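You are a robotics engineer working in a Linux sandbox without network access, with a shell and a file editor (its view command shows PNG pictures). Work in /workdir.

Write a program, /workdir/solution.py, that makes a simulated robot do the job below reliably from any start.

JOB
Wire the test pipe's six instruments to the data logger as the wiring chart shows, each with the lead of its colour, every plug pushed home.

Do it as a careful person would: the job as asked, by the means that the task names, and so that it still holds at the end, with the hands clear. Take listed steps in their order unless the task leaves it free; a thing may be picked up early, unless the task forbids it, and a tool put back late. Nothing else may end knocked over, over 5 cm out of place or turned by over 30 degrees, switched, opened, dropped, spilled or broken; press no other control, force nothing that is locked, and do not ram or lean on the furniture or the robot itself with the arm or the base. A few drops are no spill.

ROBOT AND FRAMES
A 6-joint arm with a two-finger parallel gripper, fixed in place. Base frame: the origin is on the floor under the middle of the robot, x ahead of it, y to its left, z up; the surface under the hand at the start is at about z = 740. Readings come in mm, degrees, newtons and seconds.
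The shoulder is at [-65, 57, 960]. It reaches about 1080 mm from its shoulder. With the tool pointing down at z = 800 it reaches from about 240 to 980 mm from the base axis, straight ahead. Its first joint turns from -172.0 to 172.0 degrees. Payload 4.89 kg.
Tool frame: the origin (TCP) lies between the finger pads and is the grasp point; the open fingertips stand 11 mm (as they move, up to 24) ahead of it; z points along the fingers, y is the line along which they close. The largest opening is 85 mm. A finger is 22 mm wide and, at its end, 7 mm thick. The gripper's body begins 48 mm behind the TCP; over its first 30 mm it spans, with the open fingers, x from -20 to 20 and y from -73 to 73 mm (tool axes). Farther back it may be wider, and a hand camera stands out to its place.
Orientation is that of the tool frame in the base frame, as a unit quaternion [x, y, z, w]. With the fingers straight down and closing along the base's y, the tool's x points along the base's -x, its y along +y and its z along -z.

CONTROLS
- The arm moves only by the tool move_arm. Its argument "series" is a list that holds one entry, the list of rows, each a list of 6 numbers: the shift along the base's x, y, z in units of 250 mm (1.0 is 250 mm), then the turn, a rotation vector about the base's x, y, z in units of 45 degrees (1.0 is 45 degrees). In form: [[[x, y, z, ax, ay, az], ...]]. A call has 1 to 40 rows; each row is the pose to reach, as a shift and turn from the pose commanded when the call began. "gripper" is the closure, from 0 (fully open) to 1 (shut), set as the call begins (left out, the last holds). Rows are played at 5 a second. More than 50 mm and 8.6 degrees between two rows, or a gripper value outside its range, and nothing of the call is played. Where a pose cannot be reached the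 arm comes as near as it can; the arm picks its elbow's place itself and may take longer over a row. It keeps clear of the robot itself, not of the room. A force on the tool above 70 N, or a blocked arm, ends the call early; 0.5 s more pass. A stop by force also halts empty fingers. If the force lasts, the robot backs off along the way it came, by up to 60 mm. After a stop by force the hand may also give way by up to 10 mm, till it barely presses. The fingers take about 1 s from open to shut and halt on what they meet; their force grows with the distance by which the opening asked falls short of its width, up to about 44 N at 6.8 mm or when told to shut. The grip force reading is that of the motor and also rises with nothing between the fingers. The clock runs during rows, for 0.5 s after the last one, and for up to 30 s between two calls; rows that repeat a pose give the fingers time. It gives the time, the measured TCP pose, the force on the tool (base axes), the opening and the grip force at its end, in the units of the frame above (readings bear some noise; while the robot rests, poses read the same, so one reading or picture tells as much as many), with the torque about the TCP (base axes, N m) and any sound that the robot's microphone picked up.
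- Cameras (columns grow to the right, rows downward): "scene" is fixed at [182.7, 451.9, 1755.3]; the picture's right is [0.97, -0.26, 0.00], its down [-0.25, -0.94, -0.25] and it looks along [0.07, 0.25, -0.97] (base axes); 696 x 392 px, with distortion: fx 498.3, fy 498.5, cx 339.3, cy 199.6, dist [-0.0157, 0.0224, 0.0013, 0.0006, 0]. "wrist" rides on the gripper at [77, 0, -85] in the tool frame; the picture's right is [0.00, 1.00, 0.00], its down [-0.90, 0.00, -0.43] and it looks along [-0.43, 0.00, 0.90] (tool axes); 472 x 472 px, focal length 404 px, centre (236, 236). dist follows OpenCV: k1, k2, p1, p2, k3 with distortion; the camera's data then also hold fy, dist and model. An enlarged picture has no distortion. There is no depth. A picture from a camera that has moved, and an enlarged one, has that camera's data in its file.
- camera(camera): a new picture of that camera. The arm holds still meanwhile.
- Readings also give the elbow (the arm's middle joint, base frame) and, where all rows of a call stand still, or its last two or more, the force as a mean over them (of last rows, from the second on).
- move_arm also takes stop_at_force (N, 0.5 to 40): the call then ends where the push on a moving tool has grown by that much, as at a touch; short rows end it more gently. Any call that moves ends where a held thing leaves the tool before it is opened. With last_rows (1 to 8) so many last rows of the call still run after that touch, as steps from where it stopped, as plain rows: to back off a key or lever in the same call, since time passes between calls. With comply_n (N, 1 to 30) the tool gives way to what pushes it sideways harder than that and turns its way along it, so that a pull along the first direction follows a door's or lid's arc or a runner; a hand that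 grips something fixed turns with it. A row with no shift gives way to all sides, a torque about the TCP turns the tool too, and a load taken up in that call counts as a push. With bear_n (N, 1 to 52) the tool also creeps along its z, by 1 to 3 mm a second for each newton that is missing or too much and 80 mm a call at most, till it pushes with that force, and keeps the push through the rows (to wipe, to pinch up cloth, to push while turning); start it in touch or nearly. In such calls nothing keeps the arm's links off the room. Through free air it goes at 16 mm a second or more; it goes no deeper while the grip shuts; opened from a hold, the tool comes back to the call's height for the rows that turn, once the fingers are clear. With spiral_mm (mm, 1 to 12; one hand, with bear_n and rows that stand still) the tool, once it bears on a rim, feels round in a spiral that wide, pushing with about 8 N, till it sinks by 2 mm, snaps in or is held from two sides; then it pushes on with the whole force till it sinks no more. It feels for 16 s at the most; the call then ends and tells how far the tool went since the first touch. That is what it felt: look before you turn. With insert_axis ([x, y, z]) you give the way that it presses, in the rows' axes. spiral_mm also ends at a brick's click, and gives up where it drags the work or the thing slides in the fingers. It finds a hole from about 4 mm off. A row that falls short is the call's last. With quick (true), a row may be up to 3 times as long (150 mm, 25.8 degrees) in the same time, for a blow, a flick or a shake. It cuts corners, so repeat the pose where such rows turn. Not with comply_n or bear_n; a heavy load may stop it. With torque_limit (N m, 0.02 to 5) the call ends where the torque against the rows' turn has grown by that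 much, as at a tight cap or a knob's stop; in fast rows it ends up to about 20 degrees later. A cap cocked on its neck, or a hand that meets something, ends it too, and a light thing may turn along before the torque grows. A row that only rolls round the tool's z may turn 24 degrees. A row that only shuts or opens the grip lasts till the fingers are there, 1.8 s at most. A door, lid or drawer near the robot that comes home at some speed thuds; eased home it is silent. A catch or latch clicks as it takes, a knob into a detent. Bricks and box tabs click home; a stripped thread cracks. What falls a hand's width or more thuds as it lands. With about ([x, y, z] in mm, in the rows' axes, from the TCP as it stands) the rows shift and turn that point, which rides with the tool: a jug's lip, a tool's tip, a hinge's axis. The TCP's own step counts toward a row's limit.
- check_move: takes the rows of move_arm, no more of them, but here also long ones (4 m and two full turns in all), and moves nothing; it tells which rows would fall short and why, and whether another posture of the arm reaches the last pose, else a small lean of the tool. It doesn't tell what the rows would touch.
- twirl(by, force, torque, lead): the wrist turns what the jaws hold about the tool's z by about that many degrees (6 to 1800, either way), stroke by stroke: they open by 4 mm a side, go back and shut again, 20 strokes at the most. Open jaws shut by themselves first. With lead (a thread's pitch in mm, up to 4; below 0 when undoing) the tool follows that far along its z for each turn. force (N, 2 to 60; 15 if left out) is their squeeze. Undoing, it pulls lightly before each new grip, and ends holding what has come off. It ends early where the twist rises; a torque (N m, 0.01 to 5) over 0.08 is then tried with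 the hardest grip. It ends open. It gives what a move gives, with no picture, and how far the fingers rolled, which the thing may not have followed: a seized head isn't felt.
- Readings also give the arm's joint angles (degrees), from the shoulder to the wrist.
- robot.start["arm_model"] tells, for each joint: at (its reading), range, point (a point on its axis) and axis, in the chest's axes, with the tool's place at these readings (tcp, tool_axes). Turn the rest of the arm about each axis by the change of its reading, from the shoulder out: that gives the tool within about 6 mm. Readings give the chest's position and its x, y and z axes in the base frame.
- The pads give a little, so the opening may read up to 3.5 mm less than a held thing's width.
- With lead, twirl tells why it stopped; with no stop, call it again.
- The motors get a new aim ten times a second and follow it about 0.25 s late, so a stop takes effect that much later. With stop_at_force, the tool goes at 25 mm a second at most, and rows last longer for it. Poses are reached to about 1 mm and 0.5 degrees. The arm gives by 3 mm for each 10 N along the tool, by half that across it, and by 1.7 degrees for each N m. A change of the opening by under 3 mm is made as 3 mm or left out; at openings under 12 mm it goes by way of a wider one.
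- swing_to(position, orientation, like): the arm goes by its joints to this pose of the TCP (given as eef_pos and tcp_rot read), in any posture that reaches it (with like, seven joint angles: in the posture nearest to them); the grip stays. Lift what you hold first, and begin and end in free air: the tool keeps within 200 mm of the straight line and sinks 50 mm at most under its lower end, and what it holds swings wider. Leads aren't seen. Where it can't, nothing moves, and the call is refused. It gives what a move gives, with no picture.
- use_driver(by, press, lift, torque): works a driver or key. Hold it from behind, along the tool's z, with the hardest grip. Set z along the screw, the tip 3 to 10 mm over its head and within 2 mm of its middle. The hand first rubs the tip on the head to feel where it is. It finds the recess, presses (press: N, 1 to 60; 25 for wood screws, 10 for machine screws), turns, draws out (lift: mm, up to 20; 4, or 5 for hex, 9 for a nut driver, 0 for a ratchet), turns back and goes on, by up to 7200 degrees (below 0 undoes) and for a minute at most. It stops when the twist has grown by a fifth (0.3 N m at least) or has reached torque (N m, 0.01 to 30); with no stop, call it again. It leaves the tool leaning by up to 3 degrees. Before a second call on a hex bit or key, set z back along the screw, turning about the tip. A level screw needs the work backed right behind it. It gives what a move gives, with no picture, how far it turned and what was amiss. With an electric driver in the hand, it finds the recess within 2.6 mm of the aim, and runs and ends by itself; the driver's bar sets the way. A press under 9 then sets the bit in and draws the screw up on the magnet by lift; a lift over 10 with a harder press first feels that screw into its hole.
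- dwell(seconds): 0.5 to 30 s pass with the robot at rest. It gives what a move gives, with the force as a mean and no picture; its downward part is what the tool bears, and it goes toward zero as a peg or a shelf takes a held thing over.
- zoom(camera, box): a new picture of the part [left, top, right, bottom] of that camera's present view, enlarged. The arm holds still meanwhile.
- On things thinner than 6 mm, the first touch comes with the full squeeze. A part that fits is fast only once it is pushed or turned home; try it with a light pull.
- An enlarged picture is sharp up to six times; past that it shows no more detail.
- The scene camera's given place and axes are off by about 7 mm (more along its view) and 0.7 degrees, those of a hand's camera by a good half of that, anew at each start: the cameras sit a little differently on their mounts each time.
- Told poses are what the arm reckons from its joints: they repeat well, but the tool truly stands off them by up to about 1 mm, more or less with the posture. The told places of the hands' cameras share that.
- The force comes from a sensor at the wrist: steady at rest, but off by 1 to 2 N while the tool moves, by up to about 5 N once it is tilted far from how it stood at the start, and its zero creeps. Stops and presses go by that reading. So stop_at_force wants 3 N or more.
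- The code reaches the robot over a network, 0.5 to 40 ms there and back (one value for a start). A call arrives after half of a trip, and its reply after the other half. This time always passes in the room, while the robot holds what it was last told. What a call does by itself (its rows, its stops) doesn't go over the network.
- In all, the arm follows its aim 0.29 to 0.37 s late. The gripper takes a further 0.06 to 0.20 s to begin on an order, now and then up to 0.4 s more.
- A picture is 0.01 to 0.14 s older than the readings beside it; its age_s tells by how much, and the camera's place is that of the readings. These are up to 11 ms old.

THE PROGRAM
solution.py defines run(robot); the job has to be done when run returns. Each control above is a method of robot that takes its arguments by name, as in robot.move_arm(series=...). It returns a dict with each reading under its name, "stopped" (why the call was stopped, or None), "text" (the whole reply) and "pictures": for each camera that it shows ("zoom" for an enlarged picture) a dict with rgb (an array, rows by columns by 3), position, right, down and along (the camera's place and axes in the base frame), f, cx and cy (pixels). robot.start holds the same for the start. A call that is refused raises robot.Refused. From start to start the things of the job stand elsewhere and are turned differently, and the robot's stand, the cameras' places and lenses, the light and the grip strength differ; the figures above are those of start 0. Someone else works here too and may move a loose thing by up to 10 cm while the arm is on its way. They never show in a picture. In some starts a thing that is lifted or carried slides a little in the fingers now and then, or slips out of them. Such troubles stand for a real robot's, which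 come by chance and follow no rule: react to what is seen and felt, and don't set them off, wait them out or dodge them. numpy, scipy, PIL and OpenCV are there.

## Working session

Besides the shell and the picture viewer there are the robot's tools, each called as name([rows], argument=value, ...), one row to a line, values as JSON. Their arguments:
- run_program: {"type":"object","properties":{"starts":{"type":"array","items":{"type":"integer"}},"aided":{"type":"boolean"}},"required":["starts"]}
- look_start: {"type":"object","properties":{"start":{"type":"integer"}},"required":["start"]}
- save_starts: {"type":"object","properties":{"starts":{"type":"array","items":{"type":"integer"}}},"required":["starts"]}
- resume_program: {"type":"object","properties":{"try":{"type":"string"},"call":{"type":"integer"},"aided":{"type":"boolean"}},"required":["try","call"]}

Start 0 reads:
time: 0.0
eef_pos: [134.5, 484.4, 1050.2]
tcp_rot: [0.0, 1.0, 0.0, 0.0]
contact_force: [0.0, 0.0, 0.0]
wrist_torque: [0.0, 0.0, 0.0]
grip_width: 85.1
finger_force: 0.1
joint angles: [65.4, -1.3, 0.0, 105.0, 103.7, 90.0, 65.4]
elbow: [49.9, -6.0, 1384.9]
chest position: [-0.1, 0.3, 960.1]
chest axes: [[1.0, 0.0, 0.0], [0.0, 1.0, 0.0], [0.0, 0.0, 1.0]]
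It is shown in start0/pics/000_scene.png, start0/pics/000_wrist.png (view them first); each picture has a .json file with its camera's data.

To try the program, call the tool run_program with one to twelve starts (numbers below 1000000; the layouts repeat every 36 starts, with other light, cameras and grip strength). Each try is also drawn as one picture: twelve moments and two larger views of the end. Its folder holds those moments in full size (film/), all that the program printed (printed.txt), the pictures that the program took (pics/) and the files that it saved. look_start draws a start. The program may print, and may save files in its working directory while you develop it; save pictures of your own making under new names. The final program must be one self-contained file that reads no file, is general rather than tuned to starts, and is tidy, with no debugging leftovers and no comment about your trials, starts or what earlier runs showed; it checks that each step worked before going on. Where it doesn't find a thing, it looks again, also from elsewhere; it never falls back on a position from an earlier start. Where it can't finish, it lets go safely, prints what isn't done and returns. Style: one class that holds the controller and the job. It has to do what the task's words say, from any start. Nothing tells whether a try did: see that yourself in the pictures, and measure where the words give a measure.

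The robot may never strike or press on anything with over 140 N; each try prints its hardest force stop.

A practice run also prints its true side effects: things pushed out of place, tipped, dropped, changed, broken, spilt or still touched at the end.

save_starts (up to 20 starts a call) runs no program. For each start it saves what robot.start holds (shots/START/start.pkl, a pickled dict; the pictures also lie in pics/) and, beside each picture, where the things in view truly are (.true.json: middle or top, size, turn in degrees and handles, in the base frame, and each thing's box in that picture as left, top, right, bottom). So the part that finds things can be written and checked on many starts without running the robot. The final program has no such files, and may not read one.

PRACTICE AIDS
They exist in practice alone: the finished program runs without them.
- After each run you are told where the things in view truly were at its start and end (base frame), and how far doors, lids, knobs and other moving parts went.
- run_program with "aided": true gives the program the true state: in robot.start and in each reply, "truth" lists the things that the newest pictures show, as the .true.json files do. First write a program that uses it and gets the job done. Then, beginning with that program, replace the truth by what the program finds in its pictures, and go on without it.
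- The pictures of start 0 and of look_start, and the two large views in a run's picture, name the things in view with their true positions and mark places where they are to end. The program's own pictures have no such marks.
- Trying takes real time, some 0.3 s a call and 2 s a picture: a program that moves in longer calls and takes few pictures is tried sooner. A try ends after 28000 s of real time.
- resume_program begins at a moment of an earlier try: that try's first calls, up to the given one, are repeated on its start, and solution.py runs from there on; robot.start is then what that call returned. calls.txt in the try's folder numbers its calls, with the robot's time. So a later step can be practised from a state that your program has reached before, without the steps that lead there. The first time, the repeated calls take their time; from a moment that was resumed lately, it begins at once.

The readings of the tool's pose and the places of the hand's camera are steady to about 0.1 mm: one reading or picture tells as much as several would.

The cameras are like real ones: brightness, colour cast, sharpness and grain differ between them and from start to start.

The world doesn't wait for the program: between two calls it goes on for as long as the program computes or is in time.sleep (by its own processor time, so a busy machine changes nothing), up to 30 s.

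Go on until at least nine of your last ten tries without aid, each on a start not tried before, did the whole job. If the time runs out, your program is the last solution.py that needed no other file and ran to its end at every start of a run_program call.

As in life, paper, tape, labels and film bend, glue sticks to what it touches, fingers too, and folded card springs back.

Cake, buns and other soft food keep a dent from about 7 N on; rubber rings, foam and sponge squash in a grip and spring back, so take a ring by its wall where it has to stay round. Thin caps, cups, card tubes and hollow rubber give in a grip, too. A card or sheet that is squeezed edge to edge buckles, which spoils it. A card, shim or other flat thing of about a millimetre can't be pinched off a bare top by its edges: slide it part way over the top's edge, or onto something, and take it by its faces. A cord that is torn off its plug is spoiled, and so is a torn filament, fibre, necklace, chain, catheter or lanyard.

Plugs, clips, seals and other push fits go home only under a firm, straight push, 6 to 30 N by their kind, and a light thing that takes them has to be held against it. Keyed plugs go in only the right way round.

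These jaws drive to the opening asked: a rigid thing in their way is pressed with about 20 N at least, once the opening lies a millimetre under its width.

```bash
cd /workdir && ls -laR . | head -50 && cat start0/pics/*.json && nproc && free -g && python3 -c "import cv2, scipy, numpy, sys; print(cv2.__version__, scipy.__version__, numpy.__version__, sys.version)"
```

```text
.:
total 16
drwxr-xr-x  4 agent agent 4096 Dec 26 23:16 .
drwxr-xr-x 22 root  root  4096 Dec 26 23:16 ..
drwxr-xr-x  2 agent agent 4096 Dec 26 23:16 pics
drwxr-xr-x  3 agent agent 4096 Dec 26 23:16 start0

./pics:
total 8
drwxr-xr-x 2 agent agent 4096 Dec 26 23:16 .
drwxr-xr-x 4 agent agent 4096 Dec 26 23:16 ..

./start0:
total 12
drwxr-xr-x 3 agent agent 4096 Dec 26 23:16 .
drwxr-xr-x 4 agent agent 4096 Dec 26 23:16 ..
drwxr-xr-x 2 agent agent 4096 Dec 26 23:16 pics

./start0/pics:
total 724
drwxr-xr-x 2 agent agent   4096 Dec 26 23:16 .
drwxr-xr-x 3 agent agent   4096 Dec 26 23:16 ..
-rw-r--r-- 1 agent agent    272 Jan  1  1970 000_scene.json
-rw-r--r-- 1 agent agent 373424 Jan  1  1970 000_scene.png
-rw-r--r-- 1 agent agent    193 Jan  1  1970 000_wrist.json
-rw-r--r-- 1 agent agent 345066 Jan  1  1970 000_wrist.png
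{"position": [182.7, 451.9, 1755.3], "right": [0.9666, -0.2563, 0.0], "down": [-0.2479, -0.935, -0.2537], "along": [0.065, 0.2452, -0.9673], "f": 498.3, "cx": 339.3, "cy": 199.6, "fy": 498.5, "dist": [-0.0157, 0.0224, 0.0013, 0.0006, 0], "model": "radial", "age_s": 0.034}{"position": [57.9, 484.8, 1134.8], "right": [0.0018, 1.0, 0.0003], "down": [0.9034, -0.0017, 0.4288], "along": [0.4288, -0.0005, -0.9034], "f": 404.0, "cx": 236.0, "cy": 236.0, "age_s": 0.024}2
               total        used        free      shared  buff/cache   available
Mem:               3           0           3           0           0           3
Swap:              0           0           0
4.12.0 1.16.1 2.3.5 3.13.15 (main, Aug  5 2026, 12:25:43) [GCC 15.3.0]
```

View /workdir/start0/pics/000_scene.png

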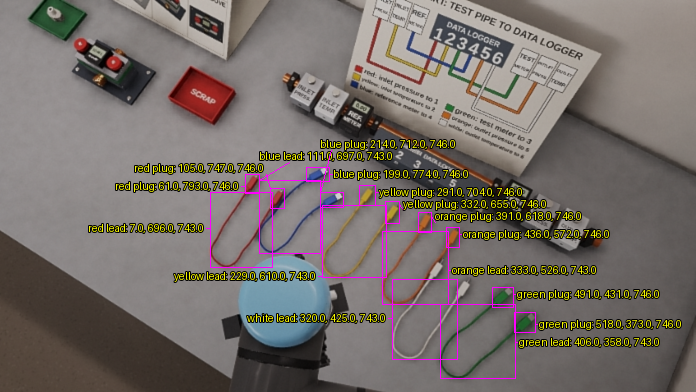

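View /workdir/start0/pics/000_wrist.png

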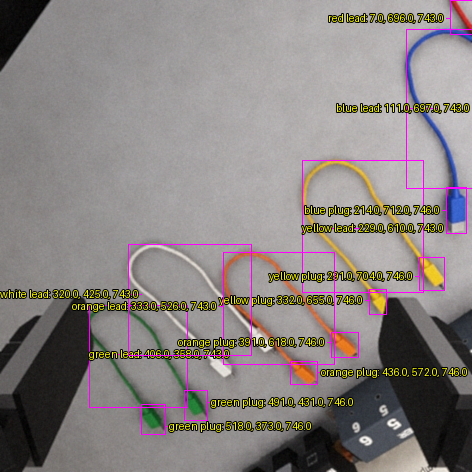

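save_starts(starts=[0,1,2,3,4,5,6,7,8,9,10,11,12,13,14,15,16,17,18,19])

```text
shots/0: start.pkl, pics/000_scene.true.json, pics/000_wrist.true.json
shots/1: start.pkl, pics/000_scene.true.json, pics/000_wrist.true.json
shots/2: start.pkl, pics/000_scene.true.json, pics/000_wrist.true.json
shots/3: start.pkl, pics/000_scene.true.json, pics/000_wrist.true.json
shots/4: start.pkl, pics/000_scene.true.json, pics/000_wrist.true.json
shots/5: start.pkl, pics/000_scene.true.json, pics/000_wrist.true.json
shots/6: start.pkl, pics/000_scene.true.json, pics/000_wrist.true.json
shots/7: start.pkl, pics/000_scene.true.json, pics/000_wrist.true.json
shots/8: start.pkl, pics/000_scene.true.json, pics/000_wrist.true.json
shots/9: start.pkl, pics/000_scene.true.json, pics/000_wrist.true.json
shots/10: start.pkl, pics/000_scene.true.json, pics/000_wrist.true.json
shots/11: start.pkl, pics/000_scene.true.json, pics/000_wrist.true.json
shots/12: start.pkl, pics/000_scene.true.json, pics/000_wrist.true.json
shots/13: start.pkl, pics/000_scene.true.json, pics/000_wrist.true.json
shots/14: start.pkl, pics/000_scene.true.json, pics/000_wrist.true.json
shots/15: start.pkl, pics/000_scene.true.json, pics/000_wrist.true.json
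shots/16: start.pkl, pics/000_scene.true.json, pics/000_wrist.true.json
shots/17: start.pkl, pics/000_scene.true.json, pics/000_wrist.true.json
shots/18: start.pkl, pics/000_scene.true.json, pics/000_wrist.true.json
shots/19: start.pkl, pics/000_scene.true.json, pics/000_wrist.true.json
```

look_start(start=1)

```text
time: 0.0
eef_pos: [-74.2, 524.2, 1022.5]
tcp_rot: [-0.001, 1.0, 0.001, 0.001]
contact_force: [0.0, 0.0, 0.0]
wrist_torque: [0.0, 0.0, 0.0]
grip_width: 85.3
finger_force: 0.1
joint angles: [90.0, 6.8, 0.0, 100.7, 107.5, 90.1, 90.0]
elbow: [53.0, 49.9, 1381.9]
chest position: [0.1, -0.0, 960.0]
chest axes: [[1.0, 0.0, 0.0], [0.0, 1.0, 0.0], [0.0, 0.0, 1.0]]
pictures: runs/002_start1/pics/000_scene.png, runs/002_start1/pics/000_wrist.png
```

```bash
cd /workdir && ls -R shots/0 runs && cat shots/0/pics/000_scene.true.json && echo && cat shots/0/pics/000_wrist.true.json && python3 -c "
import pickle
d=pickle.load(open('shots/0/start.pkl','rb'))
for k,v in d.items():
    if k=='pictures':
        for c,p in v.items(): print(c,{kk:(vv if kk!='rgb' else vv.shape) for kk,vv in p.items()})
    else: print(k,v)
"
```

```text
runs:
002_start1

runs/002_start1:
pics

runs/002_start1/pics:
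000_scene.json
000_scene.png
000_wrist.json
000_wrist.png

shots/0:
pics
start.pkl

shots/0/pics:
000_scene.json
000_scene.png
000_scene.true.json
000_wrist.json
000_wrist.png
000_wrist.true.json
{"time_s": 0.0, "things": [{"name": "red lead", "centre": [7.0, 696.0, 743.0], "corners": [[-54.0, 670.0, 742.0], [-26.0, 633.0, 742.0], [90.0, 732.0, 746.0], [45.0, 778.0, 746.0]], "top_z": 747.0, "box": [210, 192, 272, 267]}, {"name": "red plug", "centre": [61.0, 793.0, 746.0], "size": [13.0, 13.0, 48.0], "yaw": -46.0, "tilt": 90, "foot_top_z": [740.0, 753.0], "box": [245, 174, 259, 193]}, {"name": "red plug", "centre": [105.0, 747.0, 746.0], "size": [13.0, 13.0, 48.0], "yaw": -46.0, "tilt": 90, "foot_top_z": [740.0, 753.0], "box": [270, 188, 284, 208]}, {"name": "yellow lead", "centre": [229.0, 610.0, 743.0], "corners": [[193.0, 555.0, 742.0], [314.0, 640.0, 746.0], [273.0, 689.0, 746.0], [165.0, 588.0, 742.0]], "top_z": 747.0, "box": [322, 205, 386, 277]}, {"name": "yellow plug", "centre": [291.0, 704.0, 746.0], "size": [13.0, 13.0, 52.0], "yaw": -50.0, "tilt": 90, "foot_top_z": [740.0, 753.0], "box": [359, 185, 375, 205]}, {"name": "yellow plug", "centre": [332.0, 655.0, 746.0], "size": [13.0, 13.0, 52.0], "yaw": -50.0, "tilt": 90, "foot_top_z": [740.0, 753.0], "box": [385, 201, 399, 223]}, {"name": "blue lead", "centre": [111.0, 697.0, 743.0], "corners": [[67.0, 639.0, 742.0], [191.0, 706.0, 746.0], [176.0, 768.0, 746.0], [50.0, 676.0, 742.0]], "top_z": 747.0, "box": [259, 180, 320, 253]}, {"name": "blue plug", "centre": [199.0, 774.0, 746.0], "size": [15.0, 13.0, 51.0], "yaw": -76.0, "tilt": 90, "foot_top_z": [740.0, 753.0], "box": [306, 167, 329, 181]}, {"name": "blue plug", "centre": [214.0, 712.0, 746.0], "size": [15.0, 13.0, 51.0], "yaw": -76.0, "tilt": 90, "foot_top_z":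 [740.0, 753.0], "box": [320, 192, 343, 207]}, {"name": "green lead", "centre": [406.0, 358.0, 743.0], "corners": [[359.0, 310.0, 742.0], [496.0, 363.0, 746.0], [470.0, 422.0, 746.0], [340.0, 350.0, 742.0]], "top_z": 747.0, "box": [440, 304, 515, 378]}, {"name": "green plug", "centre": [491.0, 431.0, 746.0], "size": [15.0, 13.0, 51.0], "yaw": -66.0, "tilt": 90, "foot_top_z": [740.0, 753.0], "box": [492, 287, 513, 307]}, {"name": "green plug", "centre": [518.0, 373.0, 746.0], "size": [15.0, 13.0, 51.0], "yaw": -66.0, "tilt": 90, "foot_top_z": [740.0, 753.0], "box": [514, 312, 535, 332]}, {"name": "orange lead", "centre": [333.0, 526.0, 743.0], "corners": [[293.0, 472.0, 742.0], [420.0, 557.0, 746.0], [375.0, 603.0, 746.0], [268.0, 503.0, 742.0]], "top_z": 747.0, "box": [382, 231, 448, 304]}, {"name": "orange plug", "centre": [391.0, 618.0, 746.0], "size": [13.0, 13.0, 48.0], "yaw": -46.0, "tilt": 90, "foot_top_z": [740.0, 753.0], "box": [418, 212, 431, 232]}, {"name": "orange plug", "centre": [436.0, 572.0, 746.0], "size": [13.0, 13.0, 48.0], "yaw": -46.0, "tilt": 90, "foot_top_z": [740.0, 753.0], "box": [446, 227, 459, 247]}, {"name": "white lead", "centre": [320.0, 425.0, 743.0], "corners": [[287.0, 366.0, 742.0], [406.0, 453.0, 746.0], [366.0, 503.0, 746.0], [258.0, 400.0, 742.0]], "top_z": 747.0, "box": [392, 279, 457, 359]}]}
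{"time_s": 0.0, "things": [{"name": "red lead", "centre": [7.0, 696.0, 743.0], "corners": [[-54.0, 670.0, 742.0], [-26.0, 633.0, 742.0], [90.0, 732.0, 746.0], [45.0, 778.0, 746.0]], "top_z": 747.0, "box": [450, 0, 472, 34]}, {"name": "red plug", "centre": [61.0, 793.0, 746.0], "size": [13.0, 13.0, 48.0], "yaw": -46.0, "tilt": 90, "foot_top_z": [740.0, 753.0]}, {"name": "red plug", "centre": [105.0, 747.0, 746.0], "size": [13.0, 13.0, 48.0], "yaw": -46.0, "tilt": 90, "foot_top_z": [740.0, 753.0]}, {"name": "yellow lead", "centre": [229.0, 610.0, 743.0], "corners": [[193.0, 555.0, 742.0], [314.0, 640.0, 746.0], [273.0, 689.0, 746.0], [165.0, 588.0, 742.0]], "top_z": 747.0, "box": [302, 160, 423, 292]}, {"name": "yellow plug", "centre": [291.0, 704.0, 746.0], "size": [13.0, 13.0, 52.0], "yaw": -50.0, "tilt": 90, "foot_top_z": [740.0, 753.0], "box": [419, 257, 444, 290]}, {"name": "yellow plug", "centre": [332.0, 655.0, 746.0], "size": [13.0, 13.0, 52.0], "yaw": -50.0, "tilt": 90, "foot_top_z": [740.0, 753.0], "box": [369, 289, 386, 314]}, {"name": "blue lead", "centre": [111.0, 697.0, 743.0], "corners": [[67.0, 639.0, 742.0], [191.0, 706.0, 746.0], [176.0, 768.0, 746.0], [50.0, 676.0, 742.0]], "top_z": 747.0, "box": [406, 29, 472, 188]}, {"name": "blue plug", "centre": [199.0, 774.0, 746.0], "size": [15.0, 13.0, 51.0], "yaw": -76.0, "tilt": 90, "foot_top_z": [740.0, 753.0]}, {"name": "blue plug", "centre": [214.0, 712.0, 746.0], "size": [15.0, 13.0, 51.0], "yaw": -76.0, "tilt": 90, "foot_top_z": [740.0, 753.0], "box": [446, 187, 466, 233]}, {"name": "green lead", "centre": [406.0, 358.0, 743.0], "corners": [[359.0, 310.0, 742.0], [496.0, 363.0, 746.0], [470.0, 422.0, 746.0], [340.0, 350.0, 742.0]], "top_z": 747.0, "box": [89, 305, 187, 407]}, {"name": "green plug", "centre":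 [491.0, 431.0, 746.0], "size": [15.0, 13.0, 51.0], "yaw": -66.0, "tilt": 90, "foot_top_z": [740.0, 753.0], "box": [184, 390, 207, 420]}, {"name": "green plug", "centre": [518.0, 373.0, 746.0], "size": [15.0, 13.0, 51.0], "yaw": -66.0, "tilt": 90, "foot_top_z": [740.0, 753.0], "box": [141, 404, 165, 434]}, {"name": "orange lead", "centre": [333.0, 526.0, 743.0], "corners": [[293.0, 472.0, 742.0], [420.0, 557.0, 746.0], [375.0, 603.0, 746.0], [268.0, 503.0, 742.0]], "top_z": 747.0, "box": [223, 252, 334, 364]}, {"name": "orange plug", "centre": [391.0, 618.0, 746.0], "size": [13.0, 13.0, 48.0], "yaw": -46.0, "tilt": 90, "foot_top_z": [740.0, 753.0], "box": [331, 332, 358, 357]}, {"name": "orange plug", "centre": [436.0, 572.0, 746.0], "size": [13.0, 13.0, 48.0], "yaw": -46.0, "tilt": 90, "foot_top_z": [740.0, 753.0], "box": [290, 361, 317, 384]}, {"name": "white lead", "centre": [320.0, 425.0, 743.0], "corners": [[287.0, 366.0, 742.0], [406.0, 453.0, 746.0], [366.0, 503.0, 746.0], [258.0, 400.0, 742.0]], "top_z": 747.0, "box": [128, 244, 251, 355]}]}stopped None
text time: 0.0
eef_pos: [134.5, 484.4, 1050.2]
tcp_rot: [0.0, 1.0, 0.0, 0.0]
contact_force: [0.0, 0.0, 0.0]
wrist_torque: [0.0, 0.0, 0.0]
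grip_width: 85.1
finger_force: 0.1
joint angles: [65.4, -1.3, 0.0, 105.0, 103.7, 90.0, 65.4]
elbow: [49.9, -6.0, 1384.9]
chest position: [-0.1, 0.3, 960.1]
chest axes: [[1.0, 0.0, 0.0], [0.0, 1.0, 0.0], [0.0, 0.0, 1.0]]
time 0.0
eef_pos [134.5, 484.4, 1050.2]
tcp_rot [0.0, 1.0, 0.0, 0.0]
contact_force [0.0, 0.0, 0.0]
wrist_torque [0.0, 0.0, 0.0]
grip_width 85.1
finger_force 0.1
joint angles [65.4, -1.3, 0.0, 105.0, 103.7, 90.0, 65.4]
elbow [49.9, -6.0, 1384.9]
chest position [-0.1, 0.3, 960.1]
chest axes [[1.0, 0.0, 0.0], [0.0, 1.0, 0.0], [0.0, 0.0, 1.0]]
scene {'position': array([ 182.7,  451.9, 1755.3]), 'right': array([ 0.9666, -0.2563,  0.    ]), 'down': array([-0.2479, -0.935 , -0.2537]), 'along': array([ 0.065 ,  0.2452, -0.9673]), 'f': 498.3, 'cx': 339.3, 'cy': 199.6, 'fy': 498.5, 'dist': array([-0.0157,  0.0224,  0.0013,  0.0006,  0.    ]), 'model': 'radial', 'age_s': 0.034, 'rgb': (392, 696, 3)}
wrist {'position': array([  57.9,  484.8, 1134.8]), 'right': array([1.8e-03, 1.0e+00, 3.0e-04]), 'down': array([ 0.9034, -0.0017,  0.4288]), 'along': array([ 4.288e-01, -5.000e-04, -9.034e-01]), 'f': 404.0, 'cx': 236.0, 'cy': 236.0, 'age_s': 0.024, 'rgb': (472, 472, 3)}
arm_model {'at': [65.39, -1.29, 0.0, 104.98, 103.7, 89.96, 65.43], 'range': [[-170.0, 170.0], [-95.0, 112.0], [0.0, 0.0], [2.0, 164.0], [-66.0, 273.0], [-170.0, 170.0], [-175.0, 175.0]], 'point': [[60.0, 0.0, 0.0], [-65.5, 57.5, 0.0], [-65.5, 57.5, 0.0], [49.6, -5.8, 424.9], [208.2, 340.5, 332.1], [92.8, 393.4, 332.1], [134.4, 484.3, 232.1]], 'axis': [[0.0, 0.0, 1.0], [-0.9092, 0.4164, 0.0], [0.0, 0.0, 0.0], [-0.9092, 0.4164, 0.0], [0.9092, -0.4164, 0.0], [-0.4164, -0.9092, -0.0001], [-0.0006, 0.0004, -1.0]], 'slides': [False, False, False, False, False, False, False], 'tcp': [134.3, 484.4, 90.1], 'tool_axes':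 [[-1.0, 0.0006, 0.0006], [0.0006, 1.0, 0.0004], [-0.0006, 0.0004, -1.0]]}
```

View /workdir/shots/0/pics/000_scene.png

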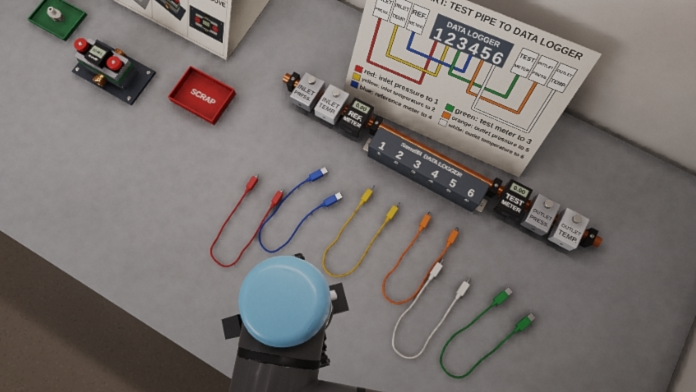

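View /workdir/runs/002_start1/pics/000_scene.png

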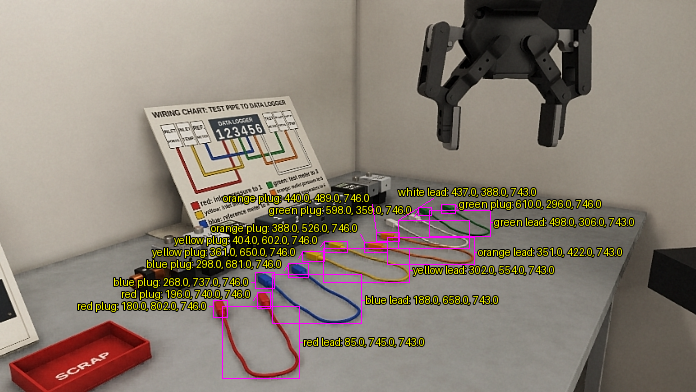

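save_starts(starts=[20,21,22,23,24,25,26,27,28,29,30,31,32,33,34,35])

```text
shots/20: start.pkl, pics/000_scene.true.json, pics/000_wrist.true.json
shots/21: start.pkl, pics/000_scene.true.json, pics/000_wrist.true.json
shots/22: start.pkl, pics/000_scene.true.json, pics/000_wrist.true.json
shots/23: start.pkl, pics/000_scene.true.json, pics/000_wrist.true.json
shots/24: start.pkl, pics/000_scene.true.json, pics/000_wrist.true.json
shots/25: start.pkl, pics/000_scene.true.json, pics/000_wrist.true.json
shots/26: start.pkl, pics/000_scene.true.json, pics/000_wrist.true.json
shots/27: start.pkl, pics/000_scene.true.json, pics/000_wrist.true.json
shots/28: start.pkl, pics/000_scene.true.json, pics/000_wrist.true.json
shots/29: start.pkl, pics/000_scene.true.json, pics/000_wrist.true.json
shots/30: start.pkl, pics/000_scene.true.json, pics/000_wrist.true.json
shots/31: start.pkl, pics/000_scene.true.json, pics/000_wrist.true.json
shots/32: start.pkl, pics/000_scene.true.json, pics/000_wrist.true.json
shots/33: start.pkl, pics/000_scene.true.json, pics/000_wrist.true.json
shots/34: start.pkl, pics/000_scene.true.json, pics/000_wrist.true.json
shots/35: start.pkl, pics/000_scene.true.json, pics/000_wrist.true.json
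```

```bash
cd /workdir && mkdir -p tmp && cat > mont.py <<'E'
import sys, cv2, numpy as np
def mont(files, out, cols=3, scale=1.0, labels=None):
    ims=[cv2.imread(f) if isinstance(f,str) else f for f in files]
    ims=[cv2.resize(i,None,fx=scale,fy=scale,interpolation=cv2.INTER_AREA if scale<1 else cv2.INTER_CUBIC) for i in ims]
    h=max(i.shape[0] for i in ims); w=max(i.shape[1] for i in ims)
    rows=(len(ims)+cols-1)//cols
    M=np.zeros((rows*h,cols*w,3),np.uint8)
    for k,i in enumerate(ims):
        i=i.copy()
        if labels: cv2.putText(i,str(labels[k]),(4,16),0,0.55,(0,255,255),2)
        M[k//cols*h:k//cols*h+i.shape[0],k%cols*w:k%cols*w+i.shape[1]]=i
    cv2.imwrite(out,M)
if __name__=='__main__':
    mont(sys.argv[4:],sys.argv[1],int(sys.argv[2]),float(sys.argv[3]),[f.split('/')[-1][:-4] for f in sys.argv[4:]])
E
python3 -c "
from mont import mont
for k in range(2):
    r=range(k*9+1,k*9+10)
    mont([f'shots/{i}/pics/000_scene.png' for i in r],f'tmp/m{k}.png',3,0.9,list(r))
"
```

```text
(no output)
```

View /workdir/tmp/m0.png

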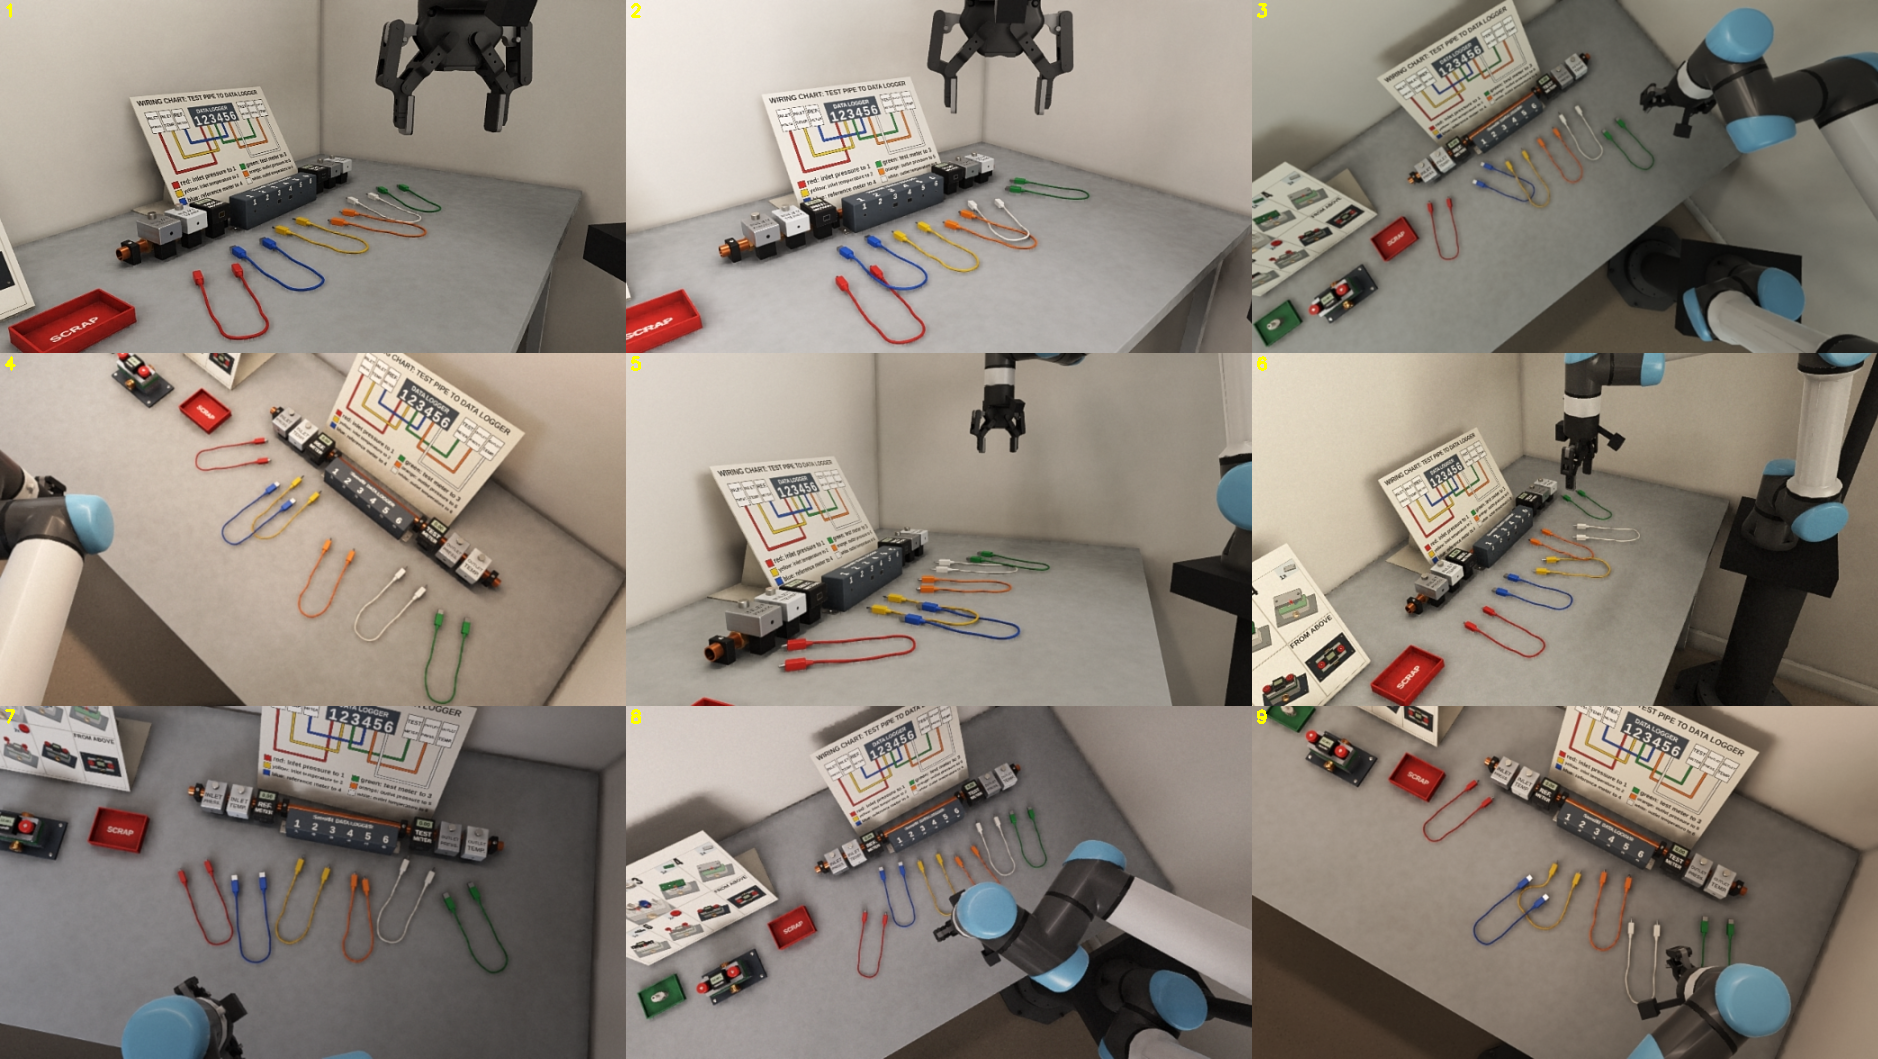

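View /workdir/tmp/m1.png

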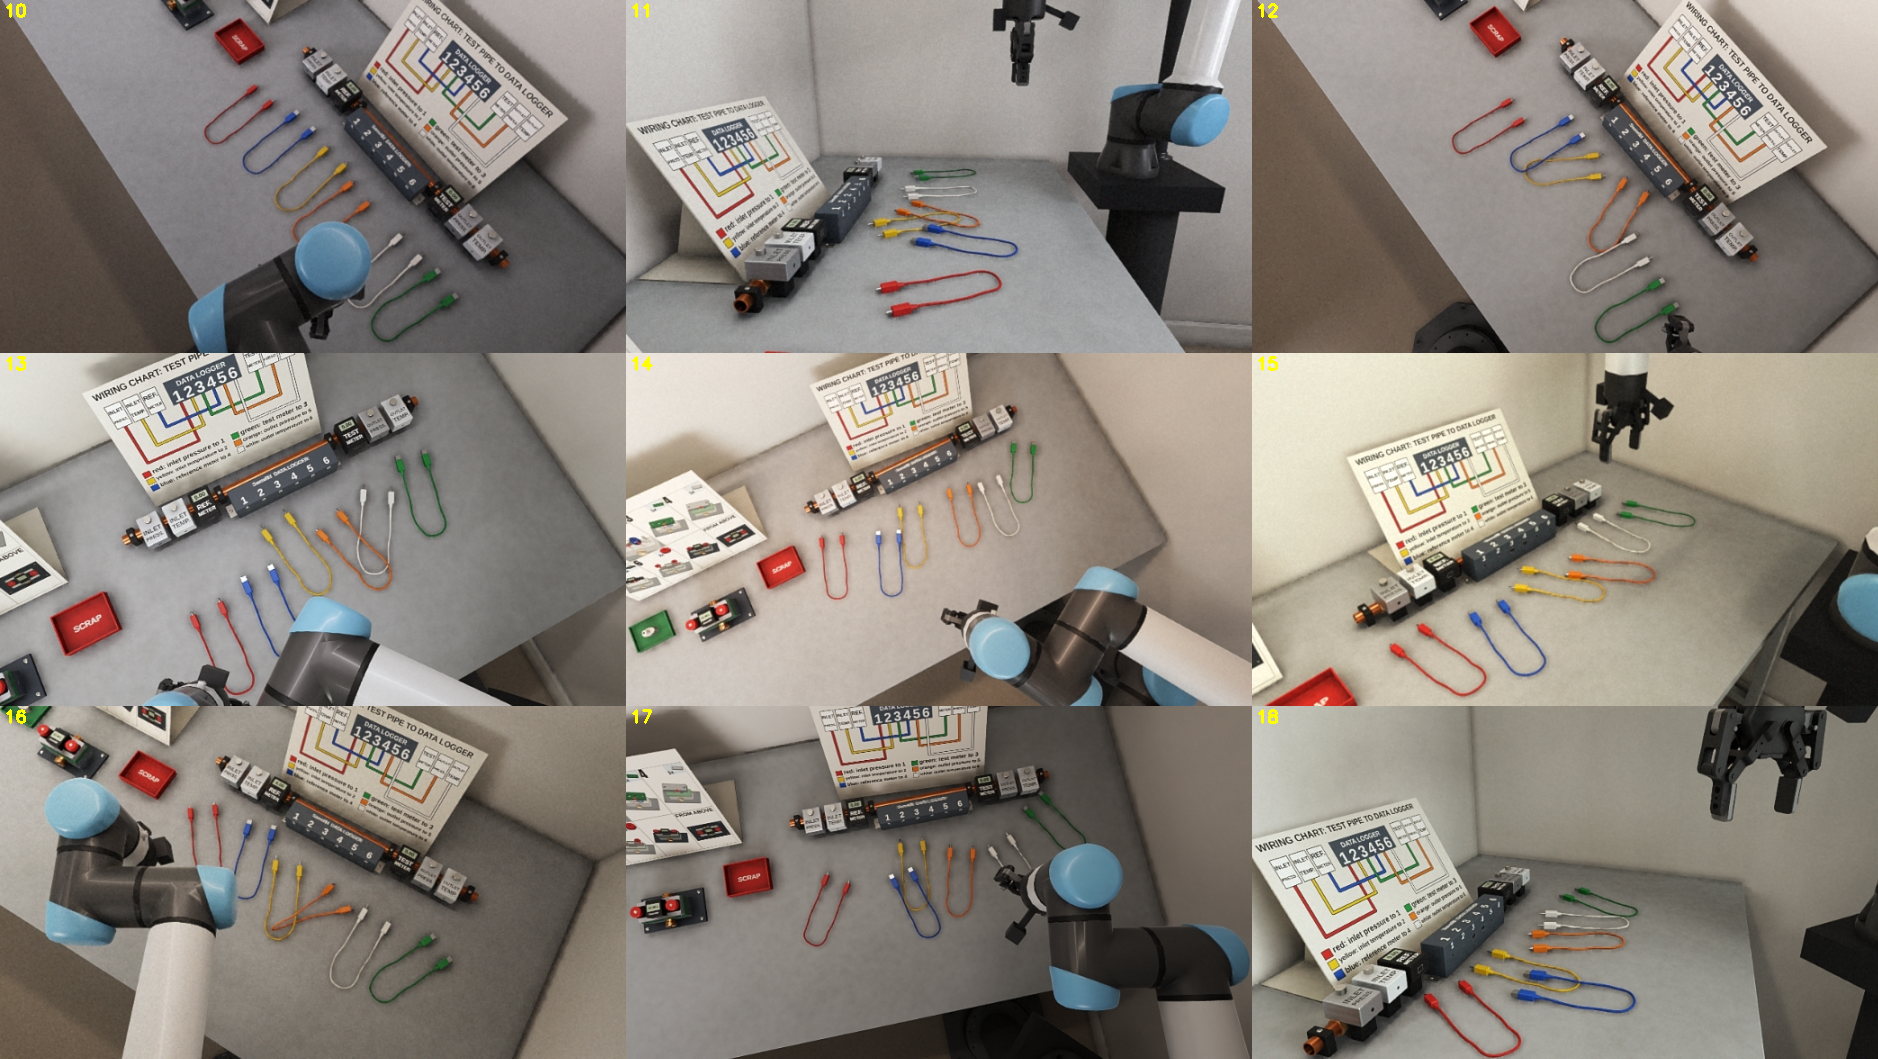

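```bash
cd /workdir && python3 -c "
from mont import mont
for k in range(2,4):
    r=range(k*9+1,min(36,k*9+10))
    mont([f'shots/{i}/pics/000_scene.png' for i in r],f'tmp/m{k}.png',3,0.9,list(r))
import json,pickle
names={}
for i in range(36):
    d=pickle.load(open(f'shots/{i}/start.pkl','rb'))
    t=json.load(open(f'shots/{i}/pics/000_scene.true.json'))['things']
    for x in t: names[x['name']]=names.get(x['name'],0)+1
    print(i,d['eef_pos'],d['tcp_rot'],d['chest position'],d['joint angles'],d['pictures']['scene']['position'],d['pictures']['scene']['f'],d['pictures']['wrist']['f'],d['pictures']['wrist']['rgb'].shape,d['pictures']['scene']['rgb'].shape)
print(names)
"
```

```text
0 [134.5, 484.4, 1050.2] [0.0, 1.0, 0.0, 0.0] [-0.1, 0.3, 960.1] [65.4, -1.3, 0.0, 105.0, 103.7, 90.0, 65.4] [ 182.7  451.9 1755.3] 498.3 404.0 (472, 472, 3) (392, 696, 3)
1 [-74.2, 524.2, 1022.5] [-0.001, 1.0, 0.001, 0.001] [0.1, -0.0, 960.0] [90.0, 6.8, 0.0, 100.7, 107.5, 90.1, 90.0] [-481.9  733.7 1085.5] 496.8 404.0 (472, 472, 3) (392, 696, 3)
2 [43.6, 541.6, 1084.9] [-0.001, 1.0, 0.001, 0.0] [0.0, -0.1, 960.0] [77.4, 5.0, 0.0, 93.3, 98.4, 90.0, 77.3] [-450.8  580.8 1178.8] 501.5 404.0 (472, 472, 3) (392, 696, 3)
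3 [441.4, 334.2, 1092.1] [0.0, 1.0, 0.0, 0.0] [-0.1, 0.0, 960.1] [25.9, 0.1, 0.0, 97.4, 97.5, 90.0, 25.9] [ 144.2  556.  1767.8] 340.6 404.0 (472, 472, 3) (392, 696, 3)
4 [-91.9, 521.9, 1013.9] [0.0, 1.0, 0.0, 0.0] [-0.0, 0.1, 960.0] [92.0, 7.5, 0.0, 101.2, 108.7, 90.0, 92.0] [ 327.1  190.9 1779.7] 488.5 404.0 (472, 472, 3) (392, 696, 3)
5 [531.5, 336.5, 1027.1] [0.0, 1.0, 0.0, -0.001] [-0.1, -0.0, 959.8] [22.1, 11.8, 0.0, 94.1, 105.8, 89.9, 22.1] [-465.   946.3 1058.2] 506.6 404.0 (472, 472, 3) (392, 696, 3)
6 [486.5, 398.4, 1060.3] [0.0, 1.0, 0.0, 0.0] [-0.0, -0.2, 960.0] [29.8, 11.3, 0.0, 89.6, 100.9, 90.0, 29.7] [ 108.9 1266.1 1529.3] 516.0 404.0 (472, 472, 3) (392, 696, 3)
7 [85.0, 498.7, 1049.2] [0.0, 1.0, 0.001, 0.0] [0.1, -0.0, 960.1] [71.5, 0.0, 0.0, 103.8, 103.9, 90.0, 71.6] [ 213.7  459.5 1769.3] 514.1 404.0 (472, 472, 3) (392, 696, 3)
8 [434.8, 336.0, 1028.5] [0.0, 1.0, 0.0, -0.001] [0.0, -0.1, 960.0] [26.4, 1.4, 0.0, 105.5, 106.9, 90.0, 26.4] [ 436.6  426.5 1748.9] 352.8 404.0 (472, 472, 3) (392, 696, 3)
9 [476.5, 335.1, 1048.5] [0.001, 1.0, 0.001, -0.001] [0.0, -0.1, 960.0] [24.2, 4.9, 0.0, 98.7, 103.6, 89.9, 24.4] [ 275.3  421.2 1823.1] 479.7 404.0 (472, 472, 3) (392, 696, 3)
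10 [298.3, 343.4, 1018.2] [-0.001, 1.0, 0.0, 0.0] [0.0, -0.0, 960.0] [36.5, -10.6, 0.0, 118.0, 107.4, 90.0, 36.5] [ 279.1  254.9 1727.9] 471.5 404.0 (472, 472, 3) (392, 696, 3)
11 [389.9, 305.9, 1057.6] [0.0, 1.0, 0.0, 0.0] [0.1, -0.3, 960.0] [25.5, -7.3, 0.0, 109.3, 102.1, 90.0, 25.5] [ 476.5 1087.7 1101.3] 448.1 404.0 (472, 472, 3) (392, 696, 3)
12 [514.8, 280.5, 1029.4] [0.0, 1.0, 0.0, 0.0] [-0.1, -0.1, 960.0] [17.2, 5.6, 0.0, 100.9, 106.5, 90.0, 17.1] [ 313.8  397.2 1766.9] 454.6 404.0 (472, 472, 3) (392, 696, 3)
13 [14.3, 638.3, 1024.6] [-0.001, 1.0, 0.001, 0.0] [0.0, -0.2, 960.0] [82.0, 19.9, 0.0, 83.9, 103.8, 90.0, 82.0] [ 132.9  547.7 1769.3] 516.0 404.0 (472, 472, 3) (392, 696, 3)
14 [45.1, 455.5, 1033.3] [0.0, 1.0, 0.0, 0.0] [-0.0, -0.1, 959.9] [74.8, -5.6, 0.0, 111.6, 106.0, 90.0, 74.8] [  97.7  580.5 1793.4] 374.0 404.0 (472, 472, 3) (392, 696, 3)
15 [541.7, 144.9, 1037.1] [0.001, 1.0, 0.001, 0.001] [0.2, 0.1, 960.2] [1.2, 0.9, 0.0, 104.8, 105.8, 89.9, 1.3] [  62.8  811.9 1388.7] 500.2 404.0 (472, 472, 3) (392, 696, 3)
16 [81.4, 598.9, 1021.6] [0.0, 1.0, 0.0, 0.0] [0.1, 0.0, 960.0] [75.0, 14.6, 0.0, 91.4, 105.9, 90.0, 75.0] [ 279.4  316.4 1775.4] 481.7 404.0 (472, 472, 3) (392, 696, 3)
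17 [338.4, 363.3, 1075.7] [-0.001, 1.0, 0.0, 0.0] [0.1, 0.0, 960.0] [35.5, -6.6, 0.0, 106.1, 99.5, 90.0, 35.5] [ 179.1  478.4 1795.1] 418.4 404.0 (472, 472, 3) (392, 696, 3)
18 [-16.5, 540.7, 1105.7] [0.003, 1.0, -0.001, -0.001] [0.0, -0.0, 960.2] [83.8, 5.3, 0.0, 89.9, 95.1, 89.9, 84.1] [-360.5  944.8 1193.8] 516.0 404.0 (472, 472, 3) (392, 696, 3)
19 [145.5, 480.5, 1035.4] [0.0, 1.0, 0.0, -0.001] [-0.0, 0.1, 960.0] [64.0, -1.0, 0.0, 106.9, 105.9, 90.0, 63.9] [ 165.6  451.  1787.9] 516.0 404.0 (472, 472, 3) (392, 696, 3)
20 [305.1, 422.4, 1082.3] [0.0, 1.0, 0.0, 0.0] [0.0, 0.1, 960.1] [44.0, -2.4, 0.0, 101.3, 98.9, 90.0, 43.9] [-488.4  636.5 1360.9] 510.5 404.0 (472, 472, 3) (392, 696, 3)
21 [489.2, 199.9, 1106.2] [0.0, 1.0, 0.0, 0.0] [-0.1, 0.1, 960.0] [8.5, -5.0, 0.0, 100.1, 95.2, 90.0, 8.5] [-432.7  997.1 1109.2] 460.1 404.0 (472, 472, 3) (392, 696, 3)
22 [306.2, 566.9, 1028.8] [0.0, 1.0, 0.0, 0.0] [0.1, -0.1, 960.1] [54.0, 16.8, 0.0, 87.3, 104.2, 90.0, 54.1] [-303.4 1028.1 1360.7] 416.3 404.0 (472, 472, 3) (392, 696, 3)
23 [249.8, 446.8, 1052.5] [-0.001, 1.0, 0.0, 0.001] [0.1, -0.0, 959.9] [51.0, -2.0, 0.0, 105.3, 103.3, 90.1, 50.9] [-554.6  932.2 1089.5] 501.7 404.0 (472, 472, 3) (392, 696, 3)
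24 [-12.0, 644.1, 1018.4] [0.0, 1.0, 0.0, 0.0] [-0.1, 0.2, 960.0] [84.4, 21.2, 0.0, 82.9, 104.1, 90.0, 84.4] [ 309.5  271.7 1709.6] 415.1 404.0 (472, 472, 3) (392, 696, 3)
25 [553.5, 85.4, 1008.7] [0.0, 1.0, 0.0, 0.0] [0.0, 0.1, 960.0] [-5.7, 1.9, 0.0, 108.0, 110.0, 90.0, -5.7] [ 170.8 1002.1 1098.9] 516.0 404.0 (472, 472, 3) (392, 696, 3)
26 [464.7, 218.6, 1017.5] [0.0, 1.0, 0.0, 0.0] [0.0, 0.1, 959.9] [11.4, -4.3, 0.0, 112.8, 108.5, 90.0, 11.4] [-451.7  814.2 1120.9] 462.9 404.0 (472, 472, 3) (392, 696, 3)
27 [294.7, 509.5, 1051.1] [-0.001, 1.0, 0.001, 0.001] [-0.1, -0.1, 959.9] [51.4, 8.4, 0.0, 94.5, 103.0, 90.0, 51.3] [ 400.9  293.  1793.8] 390.6 404.0 (472, 472, 3) (392, 696, 3)
28 [475.5, 353.1, 1026.7] [0.0, 1.0, 0.0, 0.0] [0.0, -0.2, 959.9] [26.1, 7.2, 0.0, 99.6, 106.8, 90.0, 26.1] [ 116.9  428.1 1746.3] 416.1 404.0 (472, 472, 3) (392, 696, 3)
29 [-220.5, 566.3, 1048.2] [0.0, 1.0, 0.0, 0.0] [0.1, -0.1, 960.1] [104.1, 18.2, 0.0, 82.7, 100.9, 90.0, 104.1] [-473.8 1086.  1144.7] 502.2 404.0 (472, 472, 3) (392, 696, 3)
30 [530.0, 186.9, 1109.9] [-0.002, 1.0, -0.002, 0.002] [0.1, 0.1, 959.9] [6.4, -0.5, 0.0, 95.4, 95.1, 90.2, 6.2] [  38.9  463.6 1758. ] 342.3 404.0 (472, 472, 3) (392, 696, 3)
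31 [344.9, 513.4, 1061.1] [0.001, 1.0, 0.0, 0.0] [-0.0, 0.0, 960.0] [47.8, 11.7, 0.0, 89.0, 100.7, 90.0, 47.8] [ 374.3  117.5 1766.6] 498.9 404.0 (472, 472, 3) (392, 696, 3)
32 [425.8, 244.6, 1035.7] [0.001, 1.0, 0.0, 0.001] [-0.1, 0.1, 959.8] [16.1, -8.0, 0.0, 113.3, 105.3, 90.0, 16.1] [ 235.7  450.  1762.1] 455.2 404.0 (472, 472, 3) (392, 696, 3)
33 [534.8, 166.8, 1060.3] [-0.001, 1.0, -0.002, 0.0] [-0.1, 0.2, 960.0] [4.0, 0.3, 0.0, 101.9, 102.2, 90.2, 3.9] [  54.4  682.5 1444.9] 488.4 404.0 (472, 472, 3) (392, 696, 3)
34 [555.4, 266.7, 1081.9] [0.0, 1.0, 0.0, 0.0] [-0.0, 0.1, 960.3] [14.5, 7.9, 0.0, 90.5, 98.4, 90.0, 14.5] [  54.2  611.1 1456.6] 516.0 404.0 (472, 472, 3) (392, 696, 3)
35 [583.4, 100.8, 1092.0] [0.0, 1.0, 0.0, 0.0] [0.0, 0.3, 960.0] [-3.7, 3.6, 0.0, 93.7, 97.4, 90.0, -3.7] [ 254.5  968.8 1091.5] 484.9 404.0 (472, 472, 3) (392, 696, 3)
{'red lead': 36, 'red plug': 72, 'yellow lead': 36, 'yellow plug': 72, 'blue lead': 36, 'blue plug': 72, 'green lead': 36, 'green plug': 72, 'orange lead': 36, 'orange plug': 72, 'white lead': 36}
```

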